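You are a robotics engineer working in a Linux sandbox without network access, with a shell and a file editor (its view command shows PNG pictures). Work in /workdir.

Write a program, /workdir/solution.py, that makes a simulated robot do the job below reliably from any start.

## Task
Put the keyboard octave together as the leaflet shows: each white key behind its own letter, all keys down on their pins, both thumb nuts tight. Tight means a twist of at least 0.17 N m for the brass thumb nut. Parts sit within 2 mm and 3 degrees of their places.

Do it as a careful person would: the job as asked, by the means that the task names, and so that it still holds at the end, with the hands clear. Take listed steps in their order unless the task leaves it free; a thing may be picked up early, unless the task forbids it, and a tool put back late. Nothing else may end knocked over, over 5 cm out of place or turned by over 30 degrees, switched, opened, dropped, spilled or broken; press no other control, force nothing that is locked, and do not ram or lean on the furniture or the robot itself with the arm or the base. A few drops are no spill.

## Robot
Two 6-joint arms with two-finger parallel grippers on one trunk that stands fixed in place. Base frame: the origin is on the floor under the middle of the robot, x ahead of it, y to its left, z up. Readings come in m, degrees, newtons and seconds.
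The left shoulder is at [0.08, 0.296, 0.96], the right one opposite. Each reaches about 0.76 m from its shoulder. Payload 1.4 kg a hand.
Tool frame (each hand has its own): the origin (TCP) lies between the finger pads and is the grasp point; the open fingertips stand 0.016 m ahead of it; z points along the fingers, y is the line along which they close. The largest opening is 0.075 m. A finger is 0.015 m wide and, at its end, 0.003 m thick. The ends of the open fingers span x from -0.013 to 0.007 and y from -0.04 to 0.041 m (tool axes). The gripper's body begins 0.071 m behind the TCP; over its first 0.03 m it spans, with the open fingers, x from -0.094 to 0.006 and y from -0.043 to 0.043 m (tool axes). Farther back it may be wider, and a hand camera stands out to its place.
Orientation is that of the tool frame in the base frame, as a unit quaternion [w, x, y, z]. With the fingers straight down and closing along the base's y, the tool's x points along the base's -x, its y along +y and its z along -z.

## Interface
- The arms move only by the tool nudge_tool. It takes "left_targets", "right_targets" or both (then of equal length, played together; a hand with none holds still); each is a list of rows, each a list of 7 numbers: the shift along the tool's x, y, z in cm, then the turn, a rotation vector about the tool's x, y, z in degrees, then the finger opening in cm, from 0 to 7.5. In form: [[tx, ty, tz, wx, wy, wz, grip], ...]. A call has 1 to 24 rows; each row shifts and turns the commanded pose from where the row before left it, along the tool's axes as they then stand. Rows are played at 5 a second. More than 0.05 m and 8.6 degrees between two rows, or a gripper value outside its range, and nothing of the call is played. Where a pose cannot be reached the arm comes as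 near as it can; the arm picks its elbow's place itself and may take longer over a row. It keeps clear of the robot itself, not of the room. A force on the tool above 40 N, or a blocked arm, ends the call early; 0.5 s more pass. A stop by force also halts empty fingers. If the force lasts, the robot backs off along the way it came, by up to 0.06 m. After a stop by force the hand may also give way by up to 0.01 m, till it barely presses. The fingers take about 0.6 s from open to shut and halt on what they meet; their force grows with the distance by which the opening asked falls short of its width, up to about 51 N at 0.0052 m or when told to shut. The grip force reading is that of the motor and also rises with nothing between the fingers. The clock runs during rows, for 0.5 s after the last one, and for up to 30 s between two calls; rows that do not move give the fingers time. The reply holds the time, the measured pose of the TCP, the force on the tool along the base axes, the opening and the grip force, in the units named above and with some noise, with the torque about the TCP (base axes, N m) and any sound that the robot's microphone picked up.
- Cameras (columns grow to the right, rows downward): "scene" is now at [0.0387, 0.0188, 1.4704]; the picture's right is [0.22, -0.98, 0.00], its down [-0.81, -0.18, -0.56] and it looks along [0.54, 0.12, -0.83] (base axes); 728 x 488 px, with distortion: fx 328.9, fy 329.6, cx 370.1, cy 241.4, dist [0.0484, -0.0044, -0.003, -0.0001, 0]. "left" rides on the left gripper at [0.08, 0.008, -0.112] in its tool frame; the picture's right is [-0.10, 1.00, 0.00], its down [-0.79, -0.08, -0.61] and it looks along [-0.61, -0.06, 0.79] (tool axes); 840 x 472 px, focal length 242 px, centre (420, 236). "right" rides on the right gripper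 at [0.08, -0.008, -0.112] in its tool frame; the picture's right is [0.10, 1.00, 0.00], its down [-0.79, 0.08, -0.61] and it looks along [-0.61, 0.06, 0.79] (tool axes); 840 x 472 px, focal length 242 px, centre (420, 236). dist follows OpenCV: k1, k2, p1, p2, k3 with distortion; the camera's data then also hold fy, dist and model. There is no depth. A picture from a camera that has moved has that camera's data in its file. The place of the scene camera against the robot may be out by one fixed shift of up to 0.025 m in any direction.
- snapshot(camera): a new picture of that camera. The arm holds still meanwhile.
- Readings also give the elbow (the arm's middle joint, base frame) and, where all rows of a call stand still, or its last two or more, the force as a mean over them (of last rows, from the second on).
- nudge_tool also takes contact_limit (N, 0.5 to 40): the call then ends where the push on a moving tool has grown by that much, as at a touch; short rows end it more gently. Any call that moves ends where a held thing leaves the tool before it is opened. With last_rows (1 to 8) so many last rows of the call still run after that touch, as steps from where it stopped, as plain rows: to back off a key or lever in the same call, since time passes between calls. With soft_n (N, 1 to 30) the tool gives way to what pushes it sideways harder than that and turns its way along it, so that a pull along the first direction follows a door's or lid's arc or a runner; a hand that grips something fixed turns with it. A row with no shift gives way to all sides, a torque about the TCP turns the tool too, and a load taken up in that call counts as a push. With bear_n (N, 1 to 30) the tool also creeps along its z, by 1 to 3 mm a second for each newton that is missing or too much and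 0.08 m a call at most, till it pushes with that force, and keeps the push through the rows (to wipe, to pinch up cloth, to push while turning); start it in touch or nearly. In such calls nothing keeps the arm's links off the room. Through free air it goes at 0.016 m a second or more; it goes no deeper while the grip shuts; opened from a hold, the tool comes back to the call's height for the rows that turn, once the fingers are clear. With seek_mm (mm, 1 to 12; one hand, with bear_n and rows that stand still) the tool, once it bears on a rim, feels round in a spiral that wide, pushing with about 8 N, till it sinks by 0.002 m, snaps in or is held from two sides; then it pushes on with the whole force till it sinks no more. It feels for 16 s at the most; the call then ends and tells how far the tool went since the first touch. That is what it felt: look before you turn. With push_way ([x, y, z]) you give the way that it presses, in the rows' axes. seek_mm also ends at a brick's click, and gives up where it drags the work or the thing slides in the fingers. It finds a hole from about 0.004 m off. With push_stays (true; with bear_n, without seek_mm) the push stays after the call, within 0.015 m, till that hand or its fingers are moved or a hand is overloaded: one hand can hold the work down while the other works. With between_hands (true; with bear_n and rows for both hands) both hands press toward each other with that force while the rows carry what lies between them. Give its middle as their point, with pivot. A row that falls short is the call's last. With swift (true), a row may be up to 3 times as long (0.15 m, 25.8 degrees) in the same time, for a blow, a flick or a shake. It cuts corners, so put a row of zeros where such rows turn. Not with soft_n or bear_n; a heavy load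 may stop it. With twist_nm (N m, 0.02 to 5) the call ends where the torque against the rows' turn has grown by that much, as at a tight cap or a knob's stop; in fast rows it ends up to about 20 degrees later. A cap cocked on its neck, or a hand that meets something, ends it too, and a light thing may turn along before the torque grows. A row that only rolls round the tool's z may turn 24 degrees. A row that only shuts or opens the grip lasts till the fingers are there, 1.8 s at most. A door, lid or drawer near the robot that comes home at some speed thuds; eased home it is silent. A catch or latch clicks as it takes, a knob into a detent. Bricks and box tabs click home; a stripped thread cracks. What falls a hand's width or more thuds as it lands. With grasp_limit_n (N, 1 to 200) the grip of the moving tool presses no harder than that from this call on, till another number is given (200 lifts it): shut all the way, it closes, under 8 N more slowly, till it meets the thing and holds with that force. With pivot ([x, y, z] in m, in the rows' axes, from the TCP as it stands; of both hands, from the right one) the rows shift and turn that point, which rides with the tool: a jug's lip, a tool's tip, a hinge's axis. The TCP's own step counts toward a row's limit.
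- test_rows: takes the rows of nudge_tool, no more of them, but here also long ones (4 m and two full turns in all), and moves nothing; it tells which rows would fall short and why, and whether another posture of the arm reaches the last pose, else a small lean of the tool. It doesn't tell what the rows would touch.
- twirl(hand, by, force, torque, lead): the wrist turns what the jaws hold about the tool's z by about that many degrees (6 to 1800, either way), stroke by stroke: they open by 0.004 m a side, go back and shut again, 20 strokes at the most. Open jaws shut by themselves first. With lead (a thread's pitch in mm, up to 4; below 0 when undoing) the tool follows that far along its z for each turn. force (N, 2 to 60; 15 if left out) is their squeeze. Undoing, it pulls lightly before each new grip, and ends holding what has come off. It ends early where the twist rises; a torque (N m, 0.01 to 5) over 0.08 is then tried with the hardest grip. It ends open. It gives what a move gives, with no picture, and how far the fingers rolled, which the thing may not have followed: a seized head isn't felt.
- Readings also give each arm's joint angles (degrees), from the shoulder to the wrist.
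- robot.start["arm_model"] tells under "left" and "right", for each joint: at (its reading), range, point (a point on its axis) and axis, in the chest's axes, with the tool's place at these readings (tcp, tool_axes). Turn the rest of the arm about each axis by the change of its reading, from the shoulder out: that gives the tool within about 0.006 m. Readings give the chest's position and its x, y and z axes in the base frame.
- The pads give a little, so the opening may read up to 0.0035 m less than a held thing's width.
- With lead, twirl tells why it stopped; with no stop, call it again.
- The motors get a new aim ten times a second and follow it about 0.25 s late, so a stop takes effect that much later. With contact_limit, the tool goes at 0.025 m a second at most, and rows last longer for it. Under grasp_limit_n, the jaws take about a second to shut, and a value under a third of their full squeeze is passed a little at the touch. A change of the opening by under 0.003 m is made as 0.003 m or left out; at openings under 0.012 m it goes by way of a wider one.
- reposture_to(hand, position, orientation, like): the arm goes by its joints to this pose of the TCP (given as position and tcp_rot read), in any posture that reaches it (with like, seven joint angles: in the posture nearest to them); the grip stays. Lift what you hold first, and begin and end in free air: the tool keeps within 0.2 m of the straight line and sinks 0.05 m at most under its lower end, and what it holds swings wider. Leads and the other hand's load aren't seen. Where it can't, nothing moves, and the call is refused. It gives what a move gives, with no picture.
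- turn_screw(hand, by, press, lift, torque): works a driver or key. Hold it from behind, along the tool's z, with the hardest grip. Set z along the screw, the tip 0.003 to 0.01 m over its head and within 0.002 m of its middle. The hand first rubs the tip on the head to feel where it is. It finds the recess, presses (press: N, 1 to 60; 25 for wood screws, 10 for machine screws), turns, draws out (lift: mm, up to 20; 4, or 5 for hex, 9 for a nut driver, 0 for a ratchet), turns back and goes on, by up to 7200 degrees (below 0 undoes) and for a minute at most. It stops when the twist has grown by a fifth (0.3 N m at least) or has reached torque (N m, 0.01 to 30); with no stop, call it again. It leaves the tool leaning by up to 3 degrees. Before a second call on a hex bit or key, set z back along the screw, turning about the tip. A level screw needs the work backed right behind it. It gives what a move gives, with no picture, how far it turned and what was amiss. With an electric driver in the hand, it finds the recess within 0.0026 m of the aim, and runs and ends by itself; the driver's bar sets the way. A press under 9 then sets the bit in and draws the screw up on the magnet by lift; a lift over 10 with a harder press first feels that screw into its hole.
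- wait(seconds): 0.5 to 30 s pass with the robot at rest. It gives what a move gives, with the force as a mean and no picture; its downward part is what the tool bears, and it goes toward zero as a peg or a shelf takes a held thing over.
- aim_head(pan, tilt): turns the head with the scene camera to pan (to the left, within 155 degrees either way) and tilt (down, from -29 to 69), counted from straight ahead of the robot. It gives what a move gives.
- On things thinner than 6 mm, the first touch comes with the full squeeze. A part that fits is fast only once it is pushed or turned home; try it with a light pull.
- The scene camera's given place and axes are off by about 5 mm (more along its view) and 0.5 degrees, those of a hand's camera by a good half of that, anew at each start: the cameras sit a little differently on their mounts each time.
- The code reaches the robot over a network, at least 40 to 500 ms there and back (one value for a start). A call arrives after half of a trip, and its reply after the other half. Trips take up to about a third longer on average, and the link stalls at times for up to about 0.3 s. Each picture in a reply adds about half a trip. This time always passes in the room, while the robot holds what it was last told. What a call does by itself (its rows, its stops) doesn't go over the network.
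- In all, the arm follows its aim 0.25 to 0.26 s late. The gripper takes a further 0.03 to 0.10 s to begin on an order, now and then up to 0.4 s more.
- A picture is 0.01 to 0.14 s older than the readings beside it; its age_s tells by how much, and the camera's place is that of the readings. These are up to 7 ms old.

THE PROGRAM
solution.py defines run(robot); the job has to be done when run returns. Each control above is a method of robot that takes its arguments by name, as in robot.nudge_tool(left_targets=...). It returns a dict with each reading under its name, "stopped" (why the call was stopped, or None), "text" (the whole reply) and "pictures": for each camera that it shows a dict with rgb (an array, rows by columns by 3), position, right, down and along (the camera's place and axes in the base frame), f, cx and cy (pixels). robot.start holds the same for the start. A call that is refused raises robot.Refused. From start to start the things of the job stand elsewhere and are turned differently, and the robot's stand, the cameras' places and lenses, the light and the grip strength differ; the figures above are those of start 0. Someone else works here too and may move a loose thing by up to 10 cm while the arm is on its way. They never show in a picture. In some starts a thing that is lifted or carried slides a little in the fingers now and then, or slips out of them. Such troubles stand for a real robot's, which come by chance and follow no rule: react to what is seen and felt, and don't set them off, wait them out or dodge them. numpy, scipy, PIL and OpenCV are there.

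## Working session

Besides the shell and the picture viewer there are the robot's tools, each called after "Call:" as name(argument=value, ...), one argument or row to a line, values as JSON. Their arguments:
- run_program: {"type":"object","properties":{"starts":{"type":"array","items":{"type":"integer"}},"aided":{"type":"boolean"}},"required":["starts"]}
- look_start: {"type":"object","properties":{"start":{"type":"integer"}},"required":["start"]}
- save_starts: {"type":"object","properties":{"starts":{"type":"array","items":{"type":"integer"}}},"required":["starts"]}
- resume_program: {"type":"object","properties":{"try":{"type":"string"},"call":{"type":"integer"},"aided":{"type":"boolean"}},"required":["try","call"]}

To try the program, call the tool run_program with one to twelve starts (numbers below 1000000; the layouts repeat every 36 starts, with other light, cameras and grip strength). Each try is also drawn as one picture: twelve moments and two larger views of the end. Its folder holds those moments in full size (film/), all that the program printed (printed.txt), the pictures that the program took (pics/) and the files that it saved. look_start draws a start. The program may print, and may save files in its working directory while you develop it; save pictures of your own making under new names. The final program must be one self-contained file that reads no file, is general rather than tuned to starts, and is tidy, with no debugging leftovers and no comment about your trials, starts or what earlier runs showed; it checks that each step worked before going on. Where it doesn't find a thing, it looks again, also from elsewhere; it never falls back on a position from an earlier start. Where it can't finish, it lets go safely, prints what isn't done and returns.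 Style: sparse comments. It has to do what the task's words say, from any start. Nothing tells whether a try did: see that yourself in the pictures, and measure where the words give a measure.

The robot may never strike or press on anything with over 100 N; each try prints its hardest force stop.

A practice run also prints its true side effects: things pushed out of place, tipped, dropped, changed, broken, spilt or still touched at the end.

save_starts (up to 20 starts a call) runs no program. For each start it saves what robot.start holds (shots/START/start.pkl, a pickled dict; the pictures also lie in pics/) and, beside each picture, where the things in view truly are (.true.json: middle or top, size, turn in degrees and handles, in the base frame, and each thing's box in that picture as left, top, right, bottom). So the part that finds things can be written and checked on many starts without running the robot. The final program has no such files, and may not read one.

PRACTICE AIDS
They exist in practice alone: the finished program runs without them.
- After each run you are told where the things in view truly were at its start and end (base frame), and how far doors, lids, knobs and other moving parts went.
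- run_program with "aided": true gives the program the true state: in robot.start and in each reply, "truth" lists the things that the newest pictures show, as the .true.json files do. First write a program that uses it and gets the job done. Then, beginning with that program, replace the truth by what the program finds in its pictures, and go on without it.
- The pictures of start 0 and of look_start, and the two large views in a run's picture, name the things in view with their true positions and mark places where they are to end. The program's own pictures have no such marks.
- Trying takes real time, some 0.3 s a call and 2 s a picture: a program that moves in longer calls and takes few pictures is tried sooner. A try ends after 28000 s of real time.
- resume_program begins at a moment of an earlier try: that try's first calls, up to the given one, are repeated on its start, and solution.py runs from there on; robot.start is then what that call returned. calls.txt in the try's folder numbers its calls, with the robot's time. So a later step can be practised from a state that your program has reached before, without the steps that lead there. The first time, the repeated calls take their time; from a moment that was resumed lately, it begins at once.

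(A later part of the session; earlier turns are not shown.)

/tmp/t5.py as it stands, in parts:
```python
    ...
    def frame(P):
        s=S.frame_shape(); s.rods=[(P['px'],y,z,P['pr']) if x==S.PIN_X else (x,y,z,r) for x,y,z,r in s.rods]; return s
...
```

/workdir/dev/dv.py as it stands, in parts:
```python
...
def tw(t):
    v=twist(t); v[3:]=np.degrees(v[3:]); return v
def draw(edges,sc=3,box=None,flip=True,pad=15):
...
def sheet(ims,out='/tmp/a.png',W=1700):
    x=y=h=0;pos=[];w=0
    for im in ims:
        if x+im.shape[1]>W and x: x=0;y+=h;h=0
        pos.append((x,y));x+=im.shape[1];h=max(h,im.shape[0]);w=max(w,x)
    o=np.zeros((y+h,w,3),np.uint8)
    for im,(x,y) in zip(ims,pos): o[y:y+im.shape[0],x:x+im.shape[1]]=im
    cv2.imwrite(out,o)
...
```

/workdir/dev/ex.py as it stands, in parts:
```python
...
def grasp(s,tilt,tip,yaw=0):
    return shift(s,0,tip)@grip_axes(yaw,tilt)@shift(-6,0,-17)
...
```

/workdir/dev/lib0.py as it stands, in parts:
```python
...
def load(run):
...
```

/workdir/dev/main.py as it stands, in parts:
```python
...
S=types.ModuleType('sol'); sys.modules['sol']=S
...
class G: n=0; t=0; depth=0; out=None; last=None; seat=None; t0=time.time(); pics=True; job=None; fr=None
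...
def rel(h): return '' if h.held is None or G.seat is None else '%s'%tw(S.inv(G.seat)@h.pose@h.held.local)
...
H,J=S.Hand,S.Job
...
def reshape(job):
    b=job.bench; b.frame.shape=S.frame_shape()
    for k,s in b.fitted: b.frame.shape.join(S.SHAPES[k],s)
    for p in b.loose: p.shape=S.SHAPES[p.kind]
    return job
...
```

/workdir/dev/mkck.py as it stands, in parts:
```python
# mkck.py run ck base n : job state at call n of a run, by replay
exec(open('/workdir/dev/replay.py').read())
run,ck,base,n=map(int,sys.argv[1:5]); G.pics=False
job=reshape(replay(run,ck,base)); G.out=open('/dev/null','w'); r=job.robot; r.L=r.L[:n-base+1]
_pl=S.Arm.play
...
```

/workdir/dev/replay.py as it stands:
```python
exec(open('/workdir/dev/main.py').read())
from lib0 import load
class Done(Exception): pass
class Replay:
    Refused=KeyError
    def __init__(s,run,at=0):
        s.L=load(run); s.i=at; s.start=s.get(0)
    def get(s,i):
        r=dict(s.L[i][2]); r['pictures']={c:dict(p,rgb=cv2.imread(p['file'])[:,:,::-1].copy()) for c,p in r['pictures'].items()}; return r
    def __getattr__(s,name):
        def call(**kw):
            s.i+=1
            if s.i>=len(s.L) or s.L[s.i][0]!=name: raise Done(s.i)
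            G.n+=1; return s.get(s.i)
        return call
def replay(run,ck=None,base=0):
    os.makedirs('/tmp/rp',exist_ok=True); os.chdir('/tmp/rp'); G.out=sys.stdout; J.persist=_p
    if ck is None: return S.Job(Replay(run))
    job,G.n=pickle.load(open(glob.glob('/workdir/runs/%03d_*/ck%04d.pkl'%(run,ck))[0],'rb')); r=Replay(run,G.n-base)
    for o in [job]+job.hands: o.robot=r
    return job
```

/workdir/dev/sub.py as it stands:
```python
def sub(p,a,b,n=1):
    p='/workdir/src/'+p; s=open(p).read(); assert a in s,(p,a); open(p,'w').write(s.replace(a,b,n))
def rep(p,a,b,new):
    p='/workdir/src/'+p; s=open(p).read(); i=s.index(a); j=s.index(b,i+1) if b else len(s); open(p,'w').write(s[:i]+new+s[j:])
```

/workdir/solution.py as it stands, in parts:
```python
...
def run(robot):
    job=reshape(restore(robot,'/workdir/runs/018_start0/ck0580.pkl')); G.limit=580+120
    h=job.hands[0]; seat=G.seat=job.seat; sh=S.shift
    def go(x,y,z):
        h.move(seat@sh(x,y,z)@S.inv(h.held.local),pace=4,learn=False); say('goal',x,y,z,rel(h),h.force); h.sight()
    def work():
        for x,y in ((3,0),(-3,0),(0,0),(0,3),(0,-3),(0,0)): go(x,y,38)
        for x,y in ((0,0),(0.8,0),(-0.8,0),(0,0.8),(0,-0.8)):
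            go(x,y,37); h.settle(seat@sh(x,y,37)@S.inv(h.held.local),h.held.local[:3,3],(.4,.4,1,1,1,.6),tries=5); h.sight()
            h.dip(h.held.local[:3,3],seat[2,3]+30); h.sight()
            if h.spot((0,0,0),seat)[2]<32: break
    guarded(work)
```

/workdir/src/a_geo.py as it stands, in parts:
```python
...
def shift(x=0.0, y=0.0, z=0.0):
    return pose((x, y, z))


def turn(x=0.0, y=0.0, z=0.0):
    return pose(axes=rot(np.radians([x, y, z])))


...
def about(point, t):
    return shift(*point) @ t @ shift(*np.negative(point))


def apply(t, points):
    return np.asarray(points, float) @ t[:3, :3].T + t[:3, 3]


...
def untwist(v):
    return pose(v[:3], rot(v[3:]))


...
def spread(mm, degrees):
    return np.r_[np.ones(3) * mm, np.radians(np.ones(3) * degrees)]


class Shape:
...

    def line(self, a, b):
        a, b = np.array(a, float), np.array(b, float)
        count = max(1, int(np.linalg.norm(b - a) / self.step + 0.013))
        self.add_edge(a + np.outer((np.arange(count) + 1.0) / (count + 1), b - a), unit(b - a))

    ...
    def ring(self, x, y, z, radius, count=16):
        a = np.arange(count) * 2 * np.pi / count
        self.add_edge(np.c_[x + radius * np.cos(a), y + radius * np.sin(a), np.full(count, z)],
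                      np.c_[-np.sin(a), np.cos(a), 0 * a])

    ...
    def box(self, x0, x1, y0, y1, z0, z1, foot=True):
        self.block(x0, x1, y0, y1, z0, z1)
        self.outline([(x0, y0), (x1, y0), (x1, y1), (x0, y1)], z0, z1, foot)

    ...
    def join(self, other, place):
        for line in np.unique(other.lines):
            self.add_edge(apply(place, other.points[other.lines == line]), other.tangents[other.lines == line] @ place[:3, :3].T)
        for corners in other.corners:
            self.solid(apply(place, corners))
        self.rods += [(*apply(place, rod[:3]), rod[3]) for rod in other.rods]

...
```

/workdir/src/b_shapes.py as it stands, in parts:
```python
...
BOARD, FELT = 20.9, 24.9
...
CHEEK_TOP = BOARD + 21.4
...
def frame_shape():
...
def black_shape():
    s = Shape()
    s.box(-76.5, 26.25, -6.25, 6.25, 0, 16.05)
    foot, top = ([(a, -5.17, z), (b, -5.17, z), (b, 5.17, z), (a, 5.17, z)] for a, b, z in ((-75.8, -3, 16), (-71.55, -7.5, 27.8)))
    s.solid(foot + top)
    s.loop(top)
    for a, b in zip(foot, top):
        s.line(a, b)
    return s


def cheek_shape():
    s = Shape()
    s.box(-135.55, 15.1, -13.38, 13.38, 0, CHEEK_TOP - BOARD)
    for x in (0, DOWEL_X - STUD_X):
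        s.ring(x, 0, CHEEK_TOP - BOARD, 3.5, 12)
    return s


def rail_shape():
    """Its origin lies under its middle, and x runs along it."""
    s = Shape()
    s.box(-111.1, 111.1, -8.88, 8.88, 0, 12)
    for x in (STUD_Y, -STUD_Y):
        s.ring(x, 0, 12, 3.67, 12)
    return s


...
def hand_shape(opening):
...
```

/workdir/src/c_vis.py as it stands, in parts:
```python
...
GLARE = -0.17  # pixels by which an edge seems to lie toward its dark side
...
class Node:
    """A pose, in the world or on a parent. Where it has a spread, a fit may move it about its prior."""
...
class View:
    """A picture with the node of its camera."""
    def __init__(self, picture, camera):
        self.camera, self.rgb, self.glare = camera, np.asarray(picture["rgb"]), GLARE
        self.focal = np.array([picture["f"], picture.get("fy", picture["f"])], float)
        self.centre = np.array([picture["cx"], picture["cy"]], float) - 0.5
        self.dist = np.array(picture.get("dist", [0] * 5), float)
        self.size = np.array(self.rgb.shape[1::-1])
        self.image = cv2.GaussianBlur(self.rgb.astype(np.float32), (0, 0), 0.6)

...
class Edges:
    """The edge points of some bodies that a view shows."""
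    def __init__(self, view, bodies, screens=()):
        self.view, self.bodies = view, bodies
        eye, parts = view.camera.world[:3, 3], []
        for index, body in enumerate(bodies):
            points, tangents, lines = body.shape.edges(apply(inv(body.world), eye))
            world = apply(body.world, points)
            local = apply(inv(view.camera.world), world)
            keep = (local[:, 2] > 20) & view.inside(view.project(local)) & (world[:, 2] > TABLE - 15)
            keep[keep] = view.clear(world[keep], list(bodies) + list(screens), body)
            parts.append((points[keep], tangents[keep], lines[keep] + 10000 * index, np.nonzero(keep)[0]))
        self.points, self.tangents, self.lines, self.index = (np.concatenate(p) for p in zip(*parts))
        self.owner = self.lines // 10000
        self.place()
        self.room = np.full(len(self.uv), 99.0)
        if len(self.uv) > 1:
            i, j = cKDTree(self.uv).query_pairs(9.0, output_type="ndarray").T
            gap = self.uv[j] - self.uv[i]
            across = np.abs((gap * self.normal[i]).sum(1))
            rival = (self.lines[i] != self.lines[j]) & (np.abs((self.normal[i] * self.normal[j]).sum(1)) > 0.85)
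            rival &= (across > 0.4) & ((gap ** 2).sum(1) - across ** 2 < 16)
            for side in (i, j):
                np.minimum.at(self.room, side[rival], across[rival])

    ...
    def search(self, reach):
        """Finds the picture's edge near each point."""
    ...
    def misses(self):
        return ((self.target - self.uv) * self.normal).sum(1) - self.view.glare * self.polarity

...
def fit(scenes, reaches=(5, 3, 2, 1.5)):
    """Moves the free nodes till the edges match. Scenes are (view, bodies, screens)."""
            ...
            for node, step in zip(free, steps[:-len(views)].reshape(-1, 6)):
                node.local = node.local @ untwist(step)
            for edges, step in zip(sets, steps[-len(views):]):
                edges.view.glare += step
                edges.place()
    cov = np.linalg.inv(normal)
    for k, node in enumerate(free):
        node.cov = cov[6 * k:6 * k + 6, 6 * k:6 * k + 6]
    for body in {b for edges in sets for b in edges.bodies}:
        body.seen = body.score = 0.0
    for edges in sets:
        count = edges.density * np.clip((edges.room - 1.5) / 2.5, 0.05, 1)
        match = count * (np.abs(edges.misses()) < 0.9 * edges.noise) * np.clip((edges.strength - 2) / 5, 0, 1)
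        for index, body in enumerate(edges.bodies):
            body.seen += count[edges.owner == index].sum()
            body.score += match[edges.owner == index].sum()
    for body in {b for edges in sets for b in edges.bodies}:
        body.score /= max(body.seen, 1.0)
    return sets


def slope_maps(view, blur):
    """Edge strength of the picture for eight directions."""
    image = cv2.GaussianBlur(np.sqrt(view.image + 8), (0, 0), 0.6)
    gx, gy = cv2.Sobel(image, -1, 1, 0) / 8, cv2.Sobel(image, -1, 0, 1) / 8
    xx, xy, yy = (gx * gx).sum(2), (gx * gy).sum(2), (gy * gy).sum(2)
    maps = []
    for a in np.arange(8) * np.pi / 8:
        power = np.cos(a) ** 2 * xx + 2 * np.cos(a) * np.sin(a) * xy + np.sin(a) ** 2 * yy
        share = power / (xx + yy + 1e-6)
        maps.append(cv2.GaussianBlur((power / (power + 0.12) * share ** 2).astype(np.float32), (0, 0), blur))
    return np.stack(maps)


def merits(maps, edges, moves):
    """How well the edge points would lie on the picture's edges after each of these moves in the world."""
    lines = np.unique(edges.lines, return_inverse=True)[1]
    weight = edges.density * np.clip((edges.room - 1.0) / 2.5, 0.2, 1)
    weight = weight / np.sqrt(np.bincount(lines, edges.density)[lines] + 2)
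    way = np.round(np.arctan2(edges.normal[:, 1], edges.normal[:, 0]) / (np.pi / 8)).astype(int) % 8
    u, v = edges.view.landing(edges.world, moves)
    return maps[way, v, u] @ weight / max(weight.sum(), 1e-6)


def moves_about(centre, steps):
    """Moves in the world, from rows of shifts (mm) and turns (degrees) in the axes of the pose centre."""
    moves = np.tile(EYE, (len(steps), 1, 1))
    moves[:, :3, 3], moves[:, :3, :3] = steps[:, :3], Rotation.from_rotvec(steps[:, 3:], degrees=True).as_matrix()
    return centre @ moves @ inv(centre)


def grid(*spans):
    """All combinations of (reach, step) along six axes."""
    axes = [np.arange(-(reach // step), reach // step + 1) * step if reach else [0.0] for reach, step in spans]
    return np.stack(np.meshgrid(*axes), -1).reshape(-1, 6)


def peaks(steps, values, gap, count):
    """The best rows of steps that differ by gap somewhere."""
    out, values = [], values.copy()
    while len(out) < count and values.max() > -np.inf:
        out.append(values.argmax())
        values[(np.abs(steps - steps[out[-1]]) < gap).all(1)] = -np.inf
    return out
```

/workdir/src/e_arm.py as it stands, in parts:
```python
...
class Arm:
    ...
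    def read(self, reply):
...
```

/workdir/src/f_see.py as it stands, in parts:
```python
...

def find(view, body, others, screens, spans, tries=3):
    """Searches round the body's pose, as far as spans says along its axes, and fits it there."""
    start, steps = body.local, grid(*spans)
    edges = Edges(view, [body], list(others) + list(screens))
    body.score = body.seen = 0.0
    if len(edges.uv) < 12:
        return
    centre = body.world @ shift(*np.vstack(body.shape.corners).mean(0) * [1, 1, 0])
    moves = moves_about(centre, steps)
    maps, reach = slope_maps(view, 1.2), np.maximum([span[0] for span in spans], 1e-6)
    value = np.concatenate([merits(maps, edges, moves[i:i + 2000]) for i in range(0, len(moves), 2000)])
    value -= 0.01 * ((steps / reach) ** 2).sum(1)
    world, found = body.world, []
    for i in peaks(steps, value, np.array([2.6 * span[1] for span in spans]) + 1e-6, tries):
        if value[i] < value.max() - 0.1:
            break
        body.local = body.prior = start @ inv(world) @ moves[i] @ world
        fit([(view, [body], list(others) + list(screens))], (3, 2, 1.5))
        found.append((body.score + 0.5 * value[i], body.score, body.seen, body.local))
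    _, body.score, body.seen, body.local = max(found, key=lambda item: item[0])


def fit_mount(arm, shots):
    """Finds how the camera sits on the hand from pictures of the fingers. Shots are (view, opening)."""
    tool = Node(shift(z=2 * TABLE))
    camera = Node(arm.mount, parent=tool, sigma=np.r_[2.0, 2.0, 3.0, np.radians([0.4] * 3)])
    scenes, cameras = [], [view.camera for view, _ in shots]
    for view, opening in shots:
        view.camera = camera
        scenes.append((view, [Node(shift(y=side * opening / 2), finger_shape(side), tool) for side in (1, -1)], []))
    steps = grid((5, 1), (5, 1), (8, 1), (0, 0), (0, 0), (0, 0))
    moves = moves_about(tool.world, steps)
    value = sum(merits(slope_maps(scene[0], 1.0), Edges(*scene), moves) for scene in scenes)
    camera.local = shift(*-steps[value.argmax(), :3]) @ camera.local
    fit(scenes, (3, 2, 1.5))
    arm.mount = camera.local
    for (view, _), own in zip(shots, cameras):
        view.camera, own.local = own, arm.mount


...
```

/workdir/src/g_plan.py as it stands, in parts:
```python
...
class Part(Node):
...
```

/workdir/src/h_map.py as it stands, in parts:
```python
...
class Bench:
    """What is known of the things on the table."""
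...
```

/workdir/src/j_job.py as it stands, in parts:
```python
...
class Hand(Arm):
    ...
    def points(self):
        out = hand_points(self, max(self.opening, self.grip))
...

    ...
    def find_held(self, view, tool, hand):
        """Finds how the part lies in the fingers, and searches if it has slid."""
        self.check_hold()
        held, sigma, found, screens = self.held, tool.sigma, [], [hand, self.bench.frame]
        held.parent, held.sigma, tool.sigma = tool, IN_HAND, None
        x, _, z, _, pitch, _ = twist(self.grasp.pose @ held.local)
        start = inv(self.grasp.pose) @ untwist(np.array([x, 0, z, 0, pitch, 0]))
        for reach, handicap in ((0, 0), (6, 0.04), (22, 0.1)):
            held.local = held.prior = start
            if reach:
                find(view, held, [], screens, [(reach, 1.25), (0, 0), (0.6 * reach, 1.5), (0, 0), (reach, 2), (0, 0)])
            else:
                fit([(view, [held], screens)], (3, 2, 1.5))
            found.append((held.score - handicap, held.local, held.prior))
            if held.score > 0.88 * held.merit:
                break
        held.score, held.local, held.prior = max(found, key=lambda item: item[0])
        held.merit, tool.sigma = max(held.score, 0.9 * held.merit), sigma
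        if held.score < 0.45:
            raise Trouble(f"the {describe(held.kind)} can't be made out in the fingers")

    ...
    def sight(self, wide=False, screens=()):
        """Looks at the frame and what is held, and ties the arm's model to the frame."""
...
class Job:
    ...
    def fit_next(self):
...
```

```bash
cd /workdir; sed 's/  */ /g; s/\[ /[/g' runs/019_start0/trace.txt | cut -c1-125 | head -60
```

```text
 581 888 goal 3 0 38 [0.34 -0.01 36.49 0.05 0.71 -0.13] [-2.3 0.1 -1.1]
 582 888 sight= [0.86 -0.14 35.52 0.11 -0.64 -0.18] fr 0.91 held 0.81 [-5.52 1.65 -0.94]
 583 891 goal -3 0 38 [-0.98 -0.15 40.94 0.09 -0.57 -0.14] [-1.5 0.4 -1.2]
 584 891 sight= [-0.87 0.13 41.68 0.04 -1.09 -0.18] fr 0.90 held 0.96 [-5.76 1.99 -1.39]
 585 893 goal 0 0 38 [-0.4 0.46 36.8 0.21 0.12 -0.1 ] [-0.3 0.3 -1.3]
 586 893 sight= [-1. 0.24 36.48 0.28 0.37 -0.26] fr 0.89 held 0.99 [-5.93 1.81 -1.24]
 587 894 goal 0 3 38 [0.48 2.44 40.88 0.06 -0.12 -0.06] [-0.1 -0.1 -0.3]
 588 894 sight= [0.54 1.68 41.35 0. -0.35 -0.02] fr 0.87 held 0.97 [-5.71 2.13 -1.51]
 589 897 goal 0 -3 38 [-0.71 -1.79 36.41 0.06 0.18 -0.03] [-2.7 0.9 -1.7]
 590 897 sight= [-0.89 -0.17 35.83 0.19 0.63 0.02] fr 0.91 held 0.97 [-6.26 1.89 -0.98]
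 591 898 goal 0 0 38 [0.06 1. 40.1 0.17 0.09 0.13] [0.3 -0.6 0. ]
 592 898 sight= [-1.71 -0.19 40.76 0.12 1.09 0.11] fr 0.91 held 0.85 [-7.8 2.54 -0.04]
 593 900 goal 0 0 37 [-1.13 -0.2 37.43 0.06 0.42 0.12] [0.4 -0.8 -0.9]
 594 900 sight= [-3.28 -0.2 38.28 0.03 1.32 0.13] fr 0.90 held 0.87 [-9.72 3.27 0.81]
 600 907 sight= [-4.57 0.57 36.96 0.28 2.17 0.21] fr 0.88 held 0.76 [-11.04 3.76 1.55]
 601 909 dip= True [-6.33 0.97 30.43 0.37 2.84 0.22]
 602 909 sight= [-5.06 1.05 30.2 0.39 2.15 0.29] fr 0.89 held 0.69 [-10.08 3.49 0.92]
```

```bash
cd /workdir && cat >> dev/main.py <<'E'
def record(name):
    f=getattr(H,name)
    def g(self,*a,**k):
        try: return f(self,*a,**k)
        finally:
            b=self.bench
            pickle.dump(dict(n=G.n,what=name,tool=self.pose,mount=self.mount,open=self.opening,frame=b.frame.world,fitted=list(b.fitted),loose=[(q.kind,q.world) for q in b.loose],
                held=None if self.held is None else (self.held.kind,self.held.local),grasp=self.grasp and self.grasp.pose,width=self.grasp and self.grasp.width,hand=self.name,seat=G.seat,score=(b.frame.score,self.held and self.held.score)),open('views.pkl','ab'))
    setattr(H,name,g)
for _n in('sight','locate','pick'): record(_n)
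def views(run,base=0):
    from lib0 import load
    d=glob.glob('/workdir/runs/%03d_*'%run)[0]; L=load(run); f=open(d+'/views.pkl','rb'); out=[]
    while 1:
        try: o=pickle.load(f)
        except EOFError: return out
        ps=list(L[o['n']-base][2]['pictures'].values()) if o['n']-base<len(L) else []
        if ps and ps[0]['file']: o['p']=ps[0]; out.append(o)
def scene_of(o):
    tool=S.Node(o['tool']); v=S.View(dict(o['p'],rgb=cv2.imread(o['p']['file'])[:,:,::-1].copy()),S.Node(o['mount'],parent=tool))
    fr=S.Part('frame',o['frame']); fr.shape=S.frame_shape()
    for k,s in o['fitted']: fr.shape.join(S.SHAPES[k],s)
    return v,tool,S.Node(S.EYE,S.hand_shape(o['open']),tool,margin=1.5),fr
E
cat > /tmp/t.py <<'E'
exec(open('/workdir/dev/replay.py').read())
G.pics=False
job=reshape(replay(18,452,387)); G.out=open('/dev/null','w'); os.chdir('/workdir/runs/018_start0')
try:
    while 1: job.fit_next()
except (Done,S.Trouble): pass
print([(o['n'],o['what'][0]) for o in views(18,387)])
E
time python3 /tmp/t.py
cat > dev/t_held.py <<'E'
exec(open('/workdir/dev/main.py').read())
G.out=open('/dev/null','w'); os.chdir('/tmp')
V=[o for o in views(int(sys.argv[1]),int(sys.argv[2])) if o['held'] and o['n'] in eval(sys.argv[3])]
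rs=np.random.default_rng(0)
class B: pass
for o in V:
    v,tool,hand,fr=scene_of(o); res=[]; t0=time.time()
    for k in range(8):
        h=H.__new__(H); h.bench=B(); h.bench.frame=fr; h.opening=o['open']; h.grasp=B(); h.grasp.pose=o['grasp']; h.grasp.width=o['width']
        c=S.apply(o['grasp'],S.TIP); d=rs.normal(size=3)*[2,1.5,2]*(k>0)*(1+2*(k>5))
        h.held=S.Part(o['held'][0],o['held'][1]@S.about(c,S.shift(d[0],0,d[1])@S.turn(y=d[2]))); h.held.merit=0.93
        try: h.find_held(v,tool,hand)
        except S.Trouble: pass
        res.append(np.r_[tw(o['grasp']@h.held.local)[[0,2,4]],h.held.score])
    res=np.array(res); b=res[res[:,3].argmax()]
    print(o['n'],o['held'][0],'best',b,'err x',np.abs(res[:,0]-b[0]).round(1),'z',np.abs(res[:,1]-b[1]).max().round(1),'%.2fs'%((time.time()-t0)/8))
E
python3 dev/t_held.py 18 387 '(466,472,487,489,504,515,524,546,564,566,571,577,588,604,634)'
```

```text
[(457, 'l'), (459, 'l'), (466, 'p'), (468, 's'), (472, 's'), (483, 's'), (487, 's'), (489, 's'), (494, 's'), (498, 'l'), (500, 'l'), (504, 'p'), (506, 's'), (515, 's'), (521, 's'), (524, 's'), (529, 's'), (535, 's'), (537, 'l'), (539, 'l'), (546, 'p'), (558, 'l'), (560, 'l'), (564, 'p'), (566, 's'), (571, 's'), (575, 's'), (577, 's'), (580, 's'), (588, 's'), (596, 's'), (604, 's'), (607, 's'), (615, 's'), (623, 's'), (631, 's'), (634, 's'), (642, 's'), (650, 's'), (658, 's'), (661, 's'), (669, 's'), (677, 's'), (685, 's'), (688, 's')]
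466 black best [-0.56  0.74  0.3   0.95] err x [0.  0.1 1.6 2.3 0.1 1.8 0.8 0.6] z 4.6 0.03s
472 black best [-0.99  0.72  0.55  0.97] err x [0.  2.  2.  0.6 0.5 0.8 1.7 0. ] z 3.6 0.05s
487 black best [-1.    0.75  0.55  0.96] err x [0.  0.6 2.6 0.5 1.1 0.5 0.7 0.1] z 2.4 0.08s
489 black best [-2.4   1.45  0.88  0.9 ] err x [0.  1.2 3.6 0.8 1.2 0.3 3.7 5.7] z 2.1 0.06s
504 black best [-2.72  0.58  1.02  0.96] err x [1.1 0.  0.7 1.3 1.  1.1 2.  0.7] z 4.7 0.05s
515 black best [-2.16  0.41  0.75  0.91] err x [0.  0.1 0.9 0.5 0.4 0.8 0.2 1. ] z 4.8 0.08s
524 black best [-3.16  0.94  1.11  0.93] err x [0.  0.2 1.3 1.6 0.7 0.2 4.3 3.8] z 3.6 0.05s
546 cheek best [0.14 0.66 0.01 0.92] err x [0.  0.3 0.2 0.9 0.  0.  5.9 0. ] z 3.1 0.05s
564 cheek best [-5.67  1.68 -1.22  0.96] err x [2.8 4.9 1.7 0.1 4.1 0.  0.  0.2] z 2.0 0.06s
566 cheek best [-5.54  1.49 -1.05  0.95] err x [0.3 0.3 1.5 0.3 0.  1.5 1.9 6.3] z 2.4 0.11s
571 cheek best [-6.03  1.92 -1.12  0.92] err x [1.6 0.1 0.  0.  0.  3.1 0.1 0.2] z 1.3 0.06s
577 cheek best [-5.82  1.62 -1.18  0.95] err x [0.4 0.7 0.  1.  0.  0.1 0.  0.1] z 0.3 0.06s
588 cheek best [-6.17  2.65 -2.11  0.9 ] err x [0.5 0.1 0.  0.7 0.7 6.1 0.5 2.9] z 2.8 0.05s
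604 cheek best [-6.03  2.81 -2.37  0.97] err x [0.  0.  0.1 0.1 1.1 0.  0.1 0.8] z 1.3 0.02s
634 cheek best [-5.89  3.24 -3.13  0.96] err x [0.  4.2 1.3 1.7 0.  0.  6.4 0. ] z 2.4 0.06s
real	0m11.695s
user	0m11.021s
sys	0m0.609s
```

```bash
cd /workdir && cp -r src /tmp/src_before_find && python3 - <<'E'
exec(open('/workdir/dev/sub.py').read())
rep('f_see.py','def find(view, body','def fit_mount','''def find(view, body, others, screens, spans, tries=3):
    """Searches round the body's pose, as far as spans says along its axes, and fits it there."""
    start, world, screens = body.local, body.world, list(others) + list(screens)
    edges, random = Edges(view, [body], screens), np.random.default_rng(0)
    body.score = body.seen = 0.0
    if len(edges.uv) < 12:
        return
    centre = world @ shift(*np.vstack(body.shape.corners).mean(0) * [1, 1, 0])
    (reach, pitch), maps = np.array(spans, float).T, slope_maps(view, 1.2)

    def rate(steps):
        value = [merits(maps, edges, moves_about(centre, part)) for part in np.array_split(steps, len(steps) // 2000 + 1)]
        return np.concatenate(value) - 0.01 * ((steps / np.maximum(reach, 1e-6)) ** 2).sum(1)

    steps = grid(*spans)
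    value = rate(steps)
    for jump in (0.4, 0.25, 0.12):
        best = steps[peaks(steps, value, 1.5 * jump * pitch + 1e-6, 40)]
        a, b, c = best[random.integers(len(best), size=(3, 700))]
        more = a + random.uniform(0, 0.5, (700, 1)) ** 2 * 2 * (b - c) + random.normal(size=(700, 6)) * pitch * jump
        steps, value = np.vstack([steps, more]), np.r_[value, rate(more)]
    found = []
    for i in peaks(steps, value, 1.6 * pitch + 1e-6, tries):
        if value[i] < value.max() - 0.05:
            break
        body.local = body.prior = start @ inv(world) @ moves_about(centre, steps[i:i + 1])[0] @ world
        fit([(view, [body], screens)], (3, 2, 1.5))
        found.append((body.score + value[i], body.score, body.seen, body.local))
    _, body.score, body.seen, body.local = max(found, key=lambda item: item[0])


''')
rep('c_vis.py','    for body in {b for edges in sets for b in edges.bodies}:\n        body.seen = body.score','def slope_maps','''    for body in {b for edges in sets for b in edges.bodies}:
        body.seen, body.score = 0.0, np.zeros(2)
    for edges in sets:
        count = edges.density * np.clip((edges.room - 1.5) / 2.5, 0.05, 1)
        match = (np.abs(edges.misses()) < 0.9 * edges.noise) * np.clip((edges.strength - 2) / 5, 0, 1)
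        for index, body in enumerate(edges.bodies):
            mine = edges.owner == index
            body.seen += count[mine].sum()
            body.score += np.array([match[mine], np.ones(mine.sum())]) @ (count * edges.share)[mine]
    for body in {b for edges in sets for b in edges.bodies}:
        body.score = body.score[0] / max(body.score[1], 0.3)
    return sets


''')
sub('c_vis.py','''        self.room = np.full(len(self.uv), 99.0)''','''        lines = np.unique(self.lines, return_inverse=True)[1]
        self.share = (np.bincount(lines, self.density)[lines] + 2) ** -0.5
        self.room = np.full(len(self.uv), 99.0)''')
sub('c_vis.py','''    lines = np.unique(edges.lines, return_inverse=True)[1]
    weight = edges.density * np.clip((edges.room - 1.0) / 2.5, 0.2, 1)
    weight = weight / np.sqrt(np.bincount(lines, edges.density)[lines] + 2)
''','''    weight = edges.density * edges.share * np.clip((edges.room - 1.0) / 2.5, 0.2, 1)
''')
sub('c_vis.py','''    image = cv2.GaussianBlur(np.sqrt(view.image + 8), (0, 0), 0.6)
''','''    if blur in view.slopes:
        return view.slopes[blur]
    image = cv2.GaussianBlur(np.sqrt(view.image + 8), (0, 0), 0.6)
''')
sub('c_vis.py','''    return np.stack(maps)
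''','''    view.slopes = {blur: np.stack(maps)}
    return view.slopes[blur]
''')
sub('c_vis.py','self.camera, self.rgb, self.glare = camera, np.asarray(picture["rgb"]), GLARE','self.camera, self.rgb, self.glare, self.slopes = camera, np.asarray(picture["rgb"]), GLARE, {}')
sub('b_shapes.py','s.ring(x, 0, CHEEK_TOP - BOARD, 3.5, 12)','s.ring(x, 0, CHEEK_TOP - BOARD, 3.5, 24)')
sub('b_shapes.py','s.ring(x, 0, 12, 3.67, 12)','s.ring(x, 0, 12, 3.67, 24)')
sub('j_job.py','''        for reach, handicap in ((0, 0), (6, 0.04), (22, 0.1)):''','''        for reach, handicap in ((0, 0), (6, 0.02), (22, 0.08)):''')
sub('j_job.py','''            if held.score > 0.88 * held.merit:
                break''','''            if reach and max(found, key=lambda item: item[0])[0] > 0.85 * held.merit:
                break''')
E
python3 dev/t_held.py 18 387 '(466,472,487,489,504,515,524,546,564,566,571,577,588,604,634)'
```

```text
466 black best [-0.56  0.74  0.3   0.96] err x [0.  0.1 0.9 1.3 1.  0.9 0.4 0.4] z 0.7 0.06s
472 black best [-0.99  0.72  0.55  0.97] err x [0.  0.  0.  0.1 0.5 0.  0.1 0.2] z 0.2 0.07s
487 black best [-1.    0.75  0.55  0.96] err x [0.  0.  0.  0.5 0.  0.  0.1 6.4] z 4.3 0.05s
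489 black best [-2.4   1.45  0.88  0.92] err x [0.  0.6 0.1 0.3 0.9 0.1 1.3 0.6] z 0.7 0.06s
504 black best [-2.72  0.58  1.02  0.97] err x [2.9 0.  2.  2.  1.9 0.9 1.8 1.3] z 3.7 0.06s
515 black best [-0.62 -0.4   0.63  0.94] err x [1.5 2.  0.5 1.  1.1 0.  1.1 1.1] z 5.3 0.08s
524 black best [-3.94  1.33  1.4   0.94] err x [0.8 0.  1.  1.2 0.  1.  1.3 1.4] z 2.9 0.06s
546 cheek best [ 0.31  0.65 -0.32  0.89] err x [0.1 0.1 0.  0.6 0.3 0.1 0.1 0.7] z 0.4 0.05s
564 cheek best [-5.67  1.7  -1.21  0.96] err x [0. 0. 0. 0. 0. 0. 0. 0.] z 0.0 0.07s
566 cheek best [-5.93  1.67 -1.05  0.95] err x [0.  0.  0.  0.  0.  0.  0.1 0. ] z 0.0 0.07s
571 cheek best [-6.17  1.94 -1.    0.93] err x [0.2 0.2 0.2 0.  0.2 0.2 0.2 0.2] z 0.0 0.07s
577 cheek best [-5.88  1.66 -1.13  0.94] err x [0.  0.  0.1 0.  0.  0.1 0.  0. ] z 0.0 0.06s
588 cheek best [-6.18  2.71 -2.13  0.9 ] err x [0.  0.1 0.  0.  0.  0.  0.1 0.1] z 0.0 0.04s
604 cheek best [-6.01  2.82 -2.38  0.98] err x [0.  0.  0.1 0.  0.  0.  0.  0. ] z 0.0 0.04s
634 cheek best [-5.9   3.26 -3.13  0.97] err x [0.  0.  0.  0.  0.  0.  0.1 0. ] z 0.0 0.06s
```

```bash
cd /workdir && cat >> dev/t_held.py <<'E'
    if len(sys.argv)>4:
        ims=globals().setdefault('ims',[])
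        for r in (b,res[np.abs(res[:,1]-b[1]).argmax()]):
            p=S.Part(o['held'][0],S.inv(o['grasp'])@S.untwist(np.array([r[0],0,r[1],0,np.radians(r[2]),0])),tool); e=S.Edges(v,[p],[hand,fr]); e.search(1.5); print(r)
            v.rgb0=getattr(v,'rgb0',v.rgb); v.rgb=(255*(v.rgb0/255.)**0.6).astype(np.uint8); ims.append(S.draw(e,4))
if len(sys.argv)>4: exec(open('/workdir/dev/dv.py').read()); sheet(ims)
E
python3 dev/t_held.py 18 387 '(504,515,524)' 1
```

```text
504 black best [-0.8  -0.35  0.42  0.96] err x [1.  1.  0.  1.  0.1 2.  0.  0.5] z 0.9 0.06s
[-0.8  -0.35  0.42  0.96]
[-2.79  0.59  0.5   0.9 ]
515 black best [-2.97  0.73  1.07  0.95] err x [0.8 0.5 0.7 0.3 0.  1.3 1.3 1.2] z 4.2 0.08s
[-2.97  0.73  1.07  0.95]
[-1.66  4.94 -2.31  0.91]
524 black best [-3.84  1.29  1.36  0.94] err x [0.7 0.9 0.  0.4 1.9 1.  2.3 0.9] z 3.6 0.10s
[-3.84  1.29  1.36  0.94]
[-1.53  4.87 -2.28  0.84]
```

View /tmp/a.png

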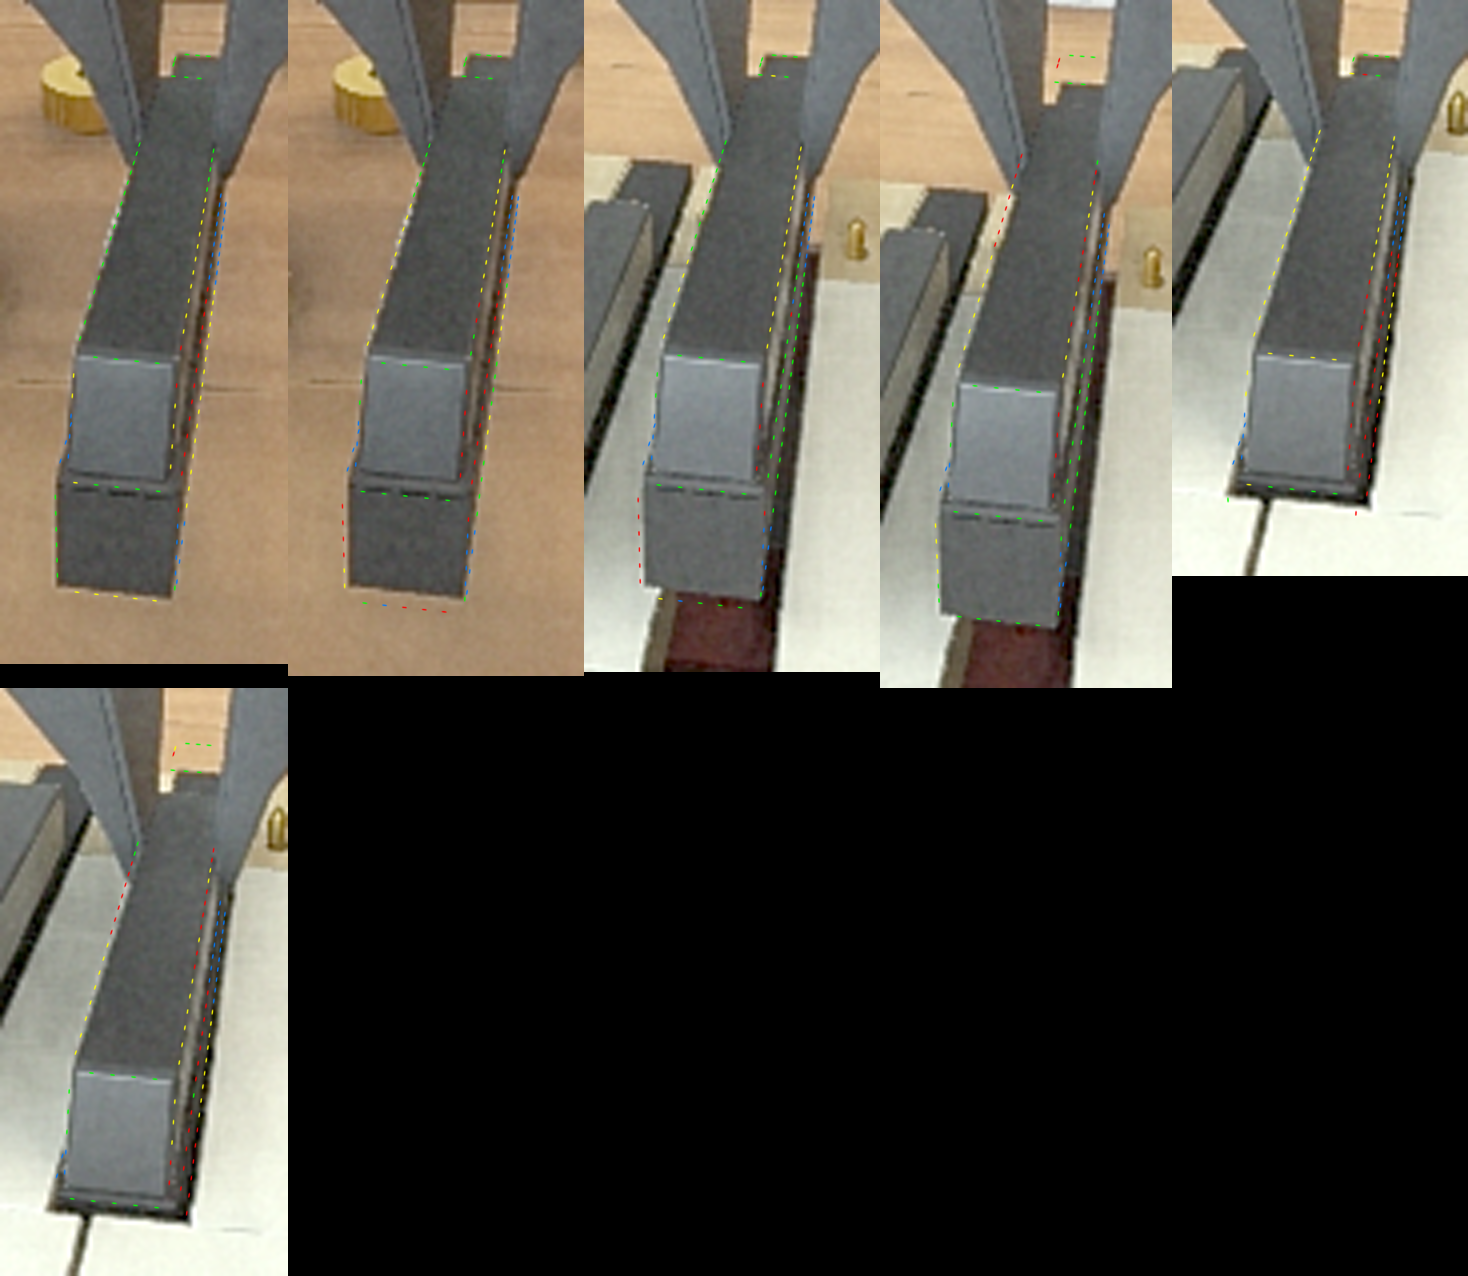

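```bash
cd /workdir && python3 - <<'E'
exec(open('/workdir/dev/sub.py').read())
sub('b_shapes.py','''    s.box(-76.5, 26.25, -6.25, 6.25, 0, 16.05)
''','''    s.box(-76.5, 26.25, -6.25, 6.25, 0, 16.05)
    s.drop((s.points[:, 0] < -76) & (s.points[:, 2] > 16))
''')
sub('a_geo.py','''    def line(self''','''    def drop(self, unwanted):
        self.points, self.tangents, self.lines = self.points[~unwanted], self.tangents[~unwanted], self.lines[~unwanted]

    def line(self''')
sub('j_job.py','((0, 0), (6, 0.02), (22, 0.08))','((0, 0), (6, 0.035), (22, 0.08))')
E
cat > dev/t_sight.py <<'E'
exec(open('/workdir/dev/main.py').read())
G.out=open('/dev/null','w'); os.chdir('/tmp'); G.pics=False
V=[o for o in views(int(sys.argv[1]),int(sys.argv[2])) if o['what']=='sight' and (len(sys.argv)<4 or o['n'] in eval(sys.argv[3]))]
class B: pass
class Fake(H):
    pose=property(lambda s:s.fix@s.p0)
    def look(s,sigma=(2,.4)):
        v,tool,hand,fr=scene_of(s.o); tool.local=tool.prior=s.pose; tool.sigma=S.spread(*sigma); return v,tool,hand
for o in V:
    h=Fake.__new__(Fake); h.o=o; h.name=o['hand']; h.mount=o['mount']; h.bench=S.Bench(); h.bench.frame=scene_of(o)[3]; h.bench.fitted=o['fitted']; h.opening=o['open']; h.grasp=B(); h.grasp.pose=o['grasp']; h.grasp.width=o['width']
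    h.fix=S.EYE; h.p0=o['tool']; h.held=o['held'] and S.Part(*o['held']); G.seat=o['seat']
    if h.held: h.held.merit=0.9
    t0=time.time(); a=rel(h)
    for k in range(3): h.sight()
    print(o['n'],o['hand'][0],o['held'] and o['held'][0],a[:20],'->',rel(h),'fr %.2f'%h.bench.frame.score,h.held and '%.2f'%h.held.score,'%.2fs'%((time.time()-t0)/3))
E
python3 dev/t_held.py 18 387 '(466,472,487,489,504,515,524)'; python3 dev/t_sight.py 18 387 '(468,472,483,487,489,494,506,515,521,524,529,566,580,604,634)'
```

```text
466 black best [-1.06  0.96  0.64  0.96] err x [0.5 0.5 0.9 0.  0.2 0.3 0.1 0.5] z 0.5 0.06s
472 black best [-0.94  0.7   0.58  0.97] err x [0.  0.3 0.3 0.  0.3 0.  0.  0.1] z 0.2 0.06s
487 black best [-0.92  0.72  0.56  0.96] err x [0.  0.  0.  0.4 1.  0.2 1.  0. ] z 4.6 0.07s
489 black best [-2.55  1.52  0.9   0.9 ] err x [0.  1.  1.1 1.9 1.6 0.8 0.9 0.6] z 1.0 0.06s
504 black best [-0.63 -0.41  0.47  0.98] err x [0.1 0.4 0.5 0.5 0.3 0.  0.3 0.9] z 0.4 0.06s
515 black best [-0.7  -0.37  0.49  0.93] err x [0.  0.  0.1 0.  0.  0.7 0.8 0.7] z 0.4 0.08s
524 black best [-3.66  1.18  1.14  0.93] err x [0.  0.2 0.6 0.6 0.4 0.3 1.4 2.2] z 1.2 0.07s
468 l black [-2.35 -0.74 35.32   -> [-2.26 -0.74 35.33  0.32  0.8  -0.01] fr 0.92 0.95 0.24s
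472 l black [ 2.54  0.69 27.05   -> [ 2.71  0.7  26.96  0.3   0.17  0.29] fr 0.91 0.97 0.24s
483 l black [ 0.43 -0.59 26.9    -> [ 0.76 -0.59 26.75  0.07  0.67  0.06] fr 0.93 1.00 0.24s
487 l black [ 0.05  0.45 17.21 - -> [ 0.23  0.45 17.11 -0.08  0.2   0.28] fr 0.92 0.96 0.25s
489 l black [-0.97  0.62  1.15 - -> [-2.1   0.68  1.73 -0.11  0.75  0.21] fr 0.92 0.92 0.25s
494 l None  ->  fr 0.87 None 0.68s
506 r black [ 0.99 -1.22 40.28   -> [ 2.36 -1.14 39.62  0.47 -0.25 -0.32] fr 0.94 0.97 0.25s
515 r black [ 0.21  0.5  26.     -> [ 1.47  0.56 25.39  0.13 -0.6  -0.11] fr 0.94 0.96 0.24s
521 r black [-1.3   0.26 17.99   -> [ 0.08  0.32 17.31  0.14 -0.25  0.  ] fr 0.95 0.92 0.24s
524 r black [-2.05  0.1   1.89 - -> [-3.53  0.    2.62  0.    0.38  0.27] fr 0.95 0.91 0.26s
529 r None  ->  fr 0.89 None 0.17s
566 l cheek [-2.69  0.27 57.49 - -> [-5.27 -0.04 58.32 -0.12 -0.18 -0.29] fr 0.89 0.97 0.25s
580 l cheek [-1.17  0.09 41.67   -> [-0.71 -0.18 41.24 -0.03 -1.05 -0.23] fr 0.90 0.96 0.26s
604 l cheek [-0.16 -0.08 34.31   -> [-0.25 -0.06 34.3   0.58 -1.16  0.2 ] fr 0.88 0.97 0.25s
634 l cheek [-0.14 -0.11 34.23   -> [-0.13 -0.16 34.2   0.44 -0.81 -0.03] fr 0.89 0.97 0.26s
```

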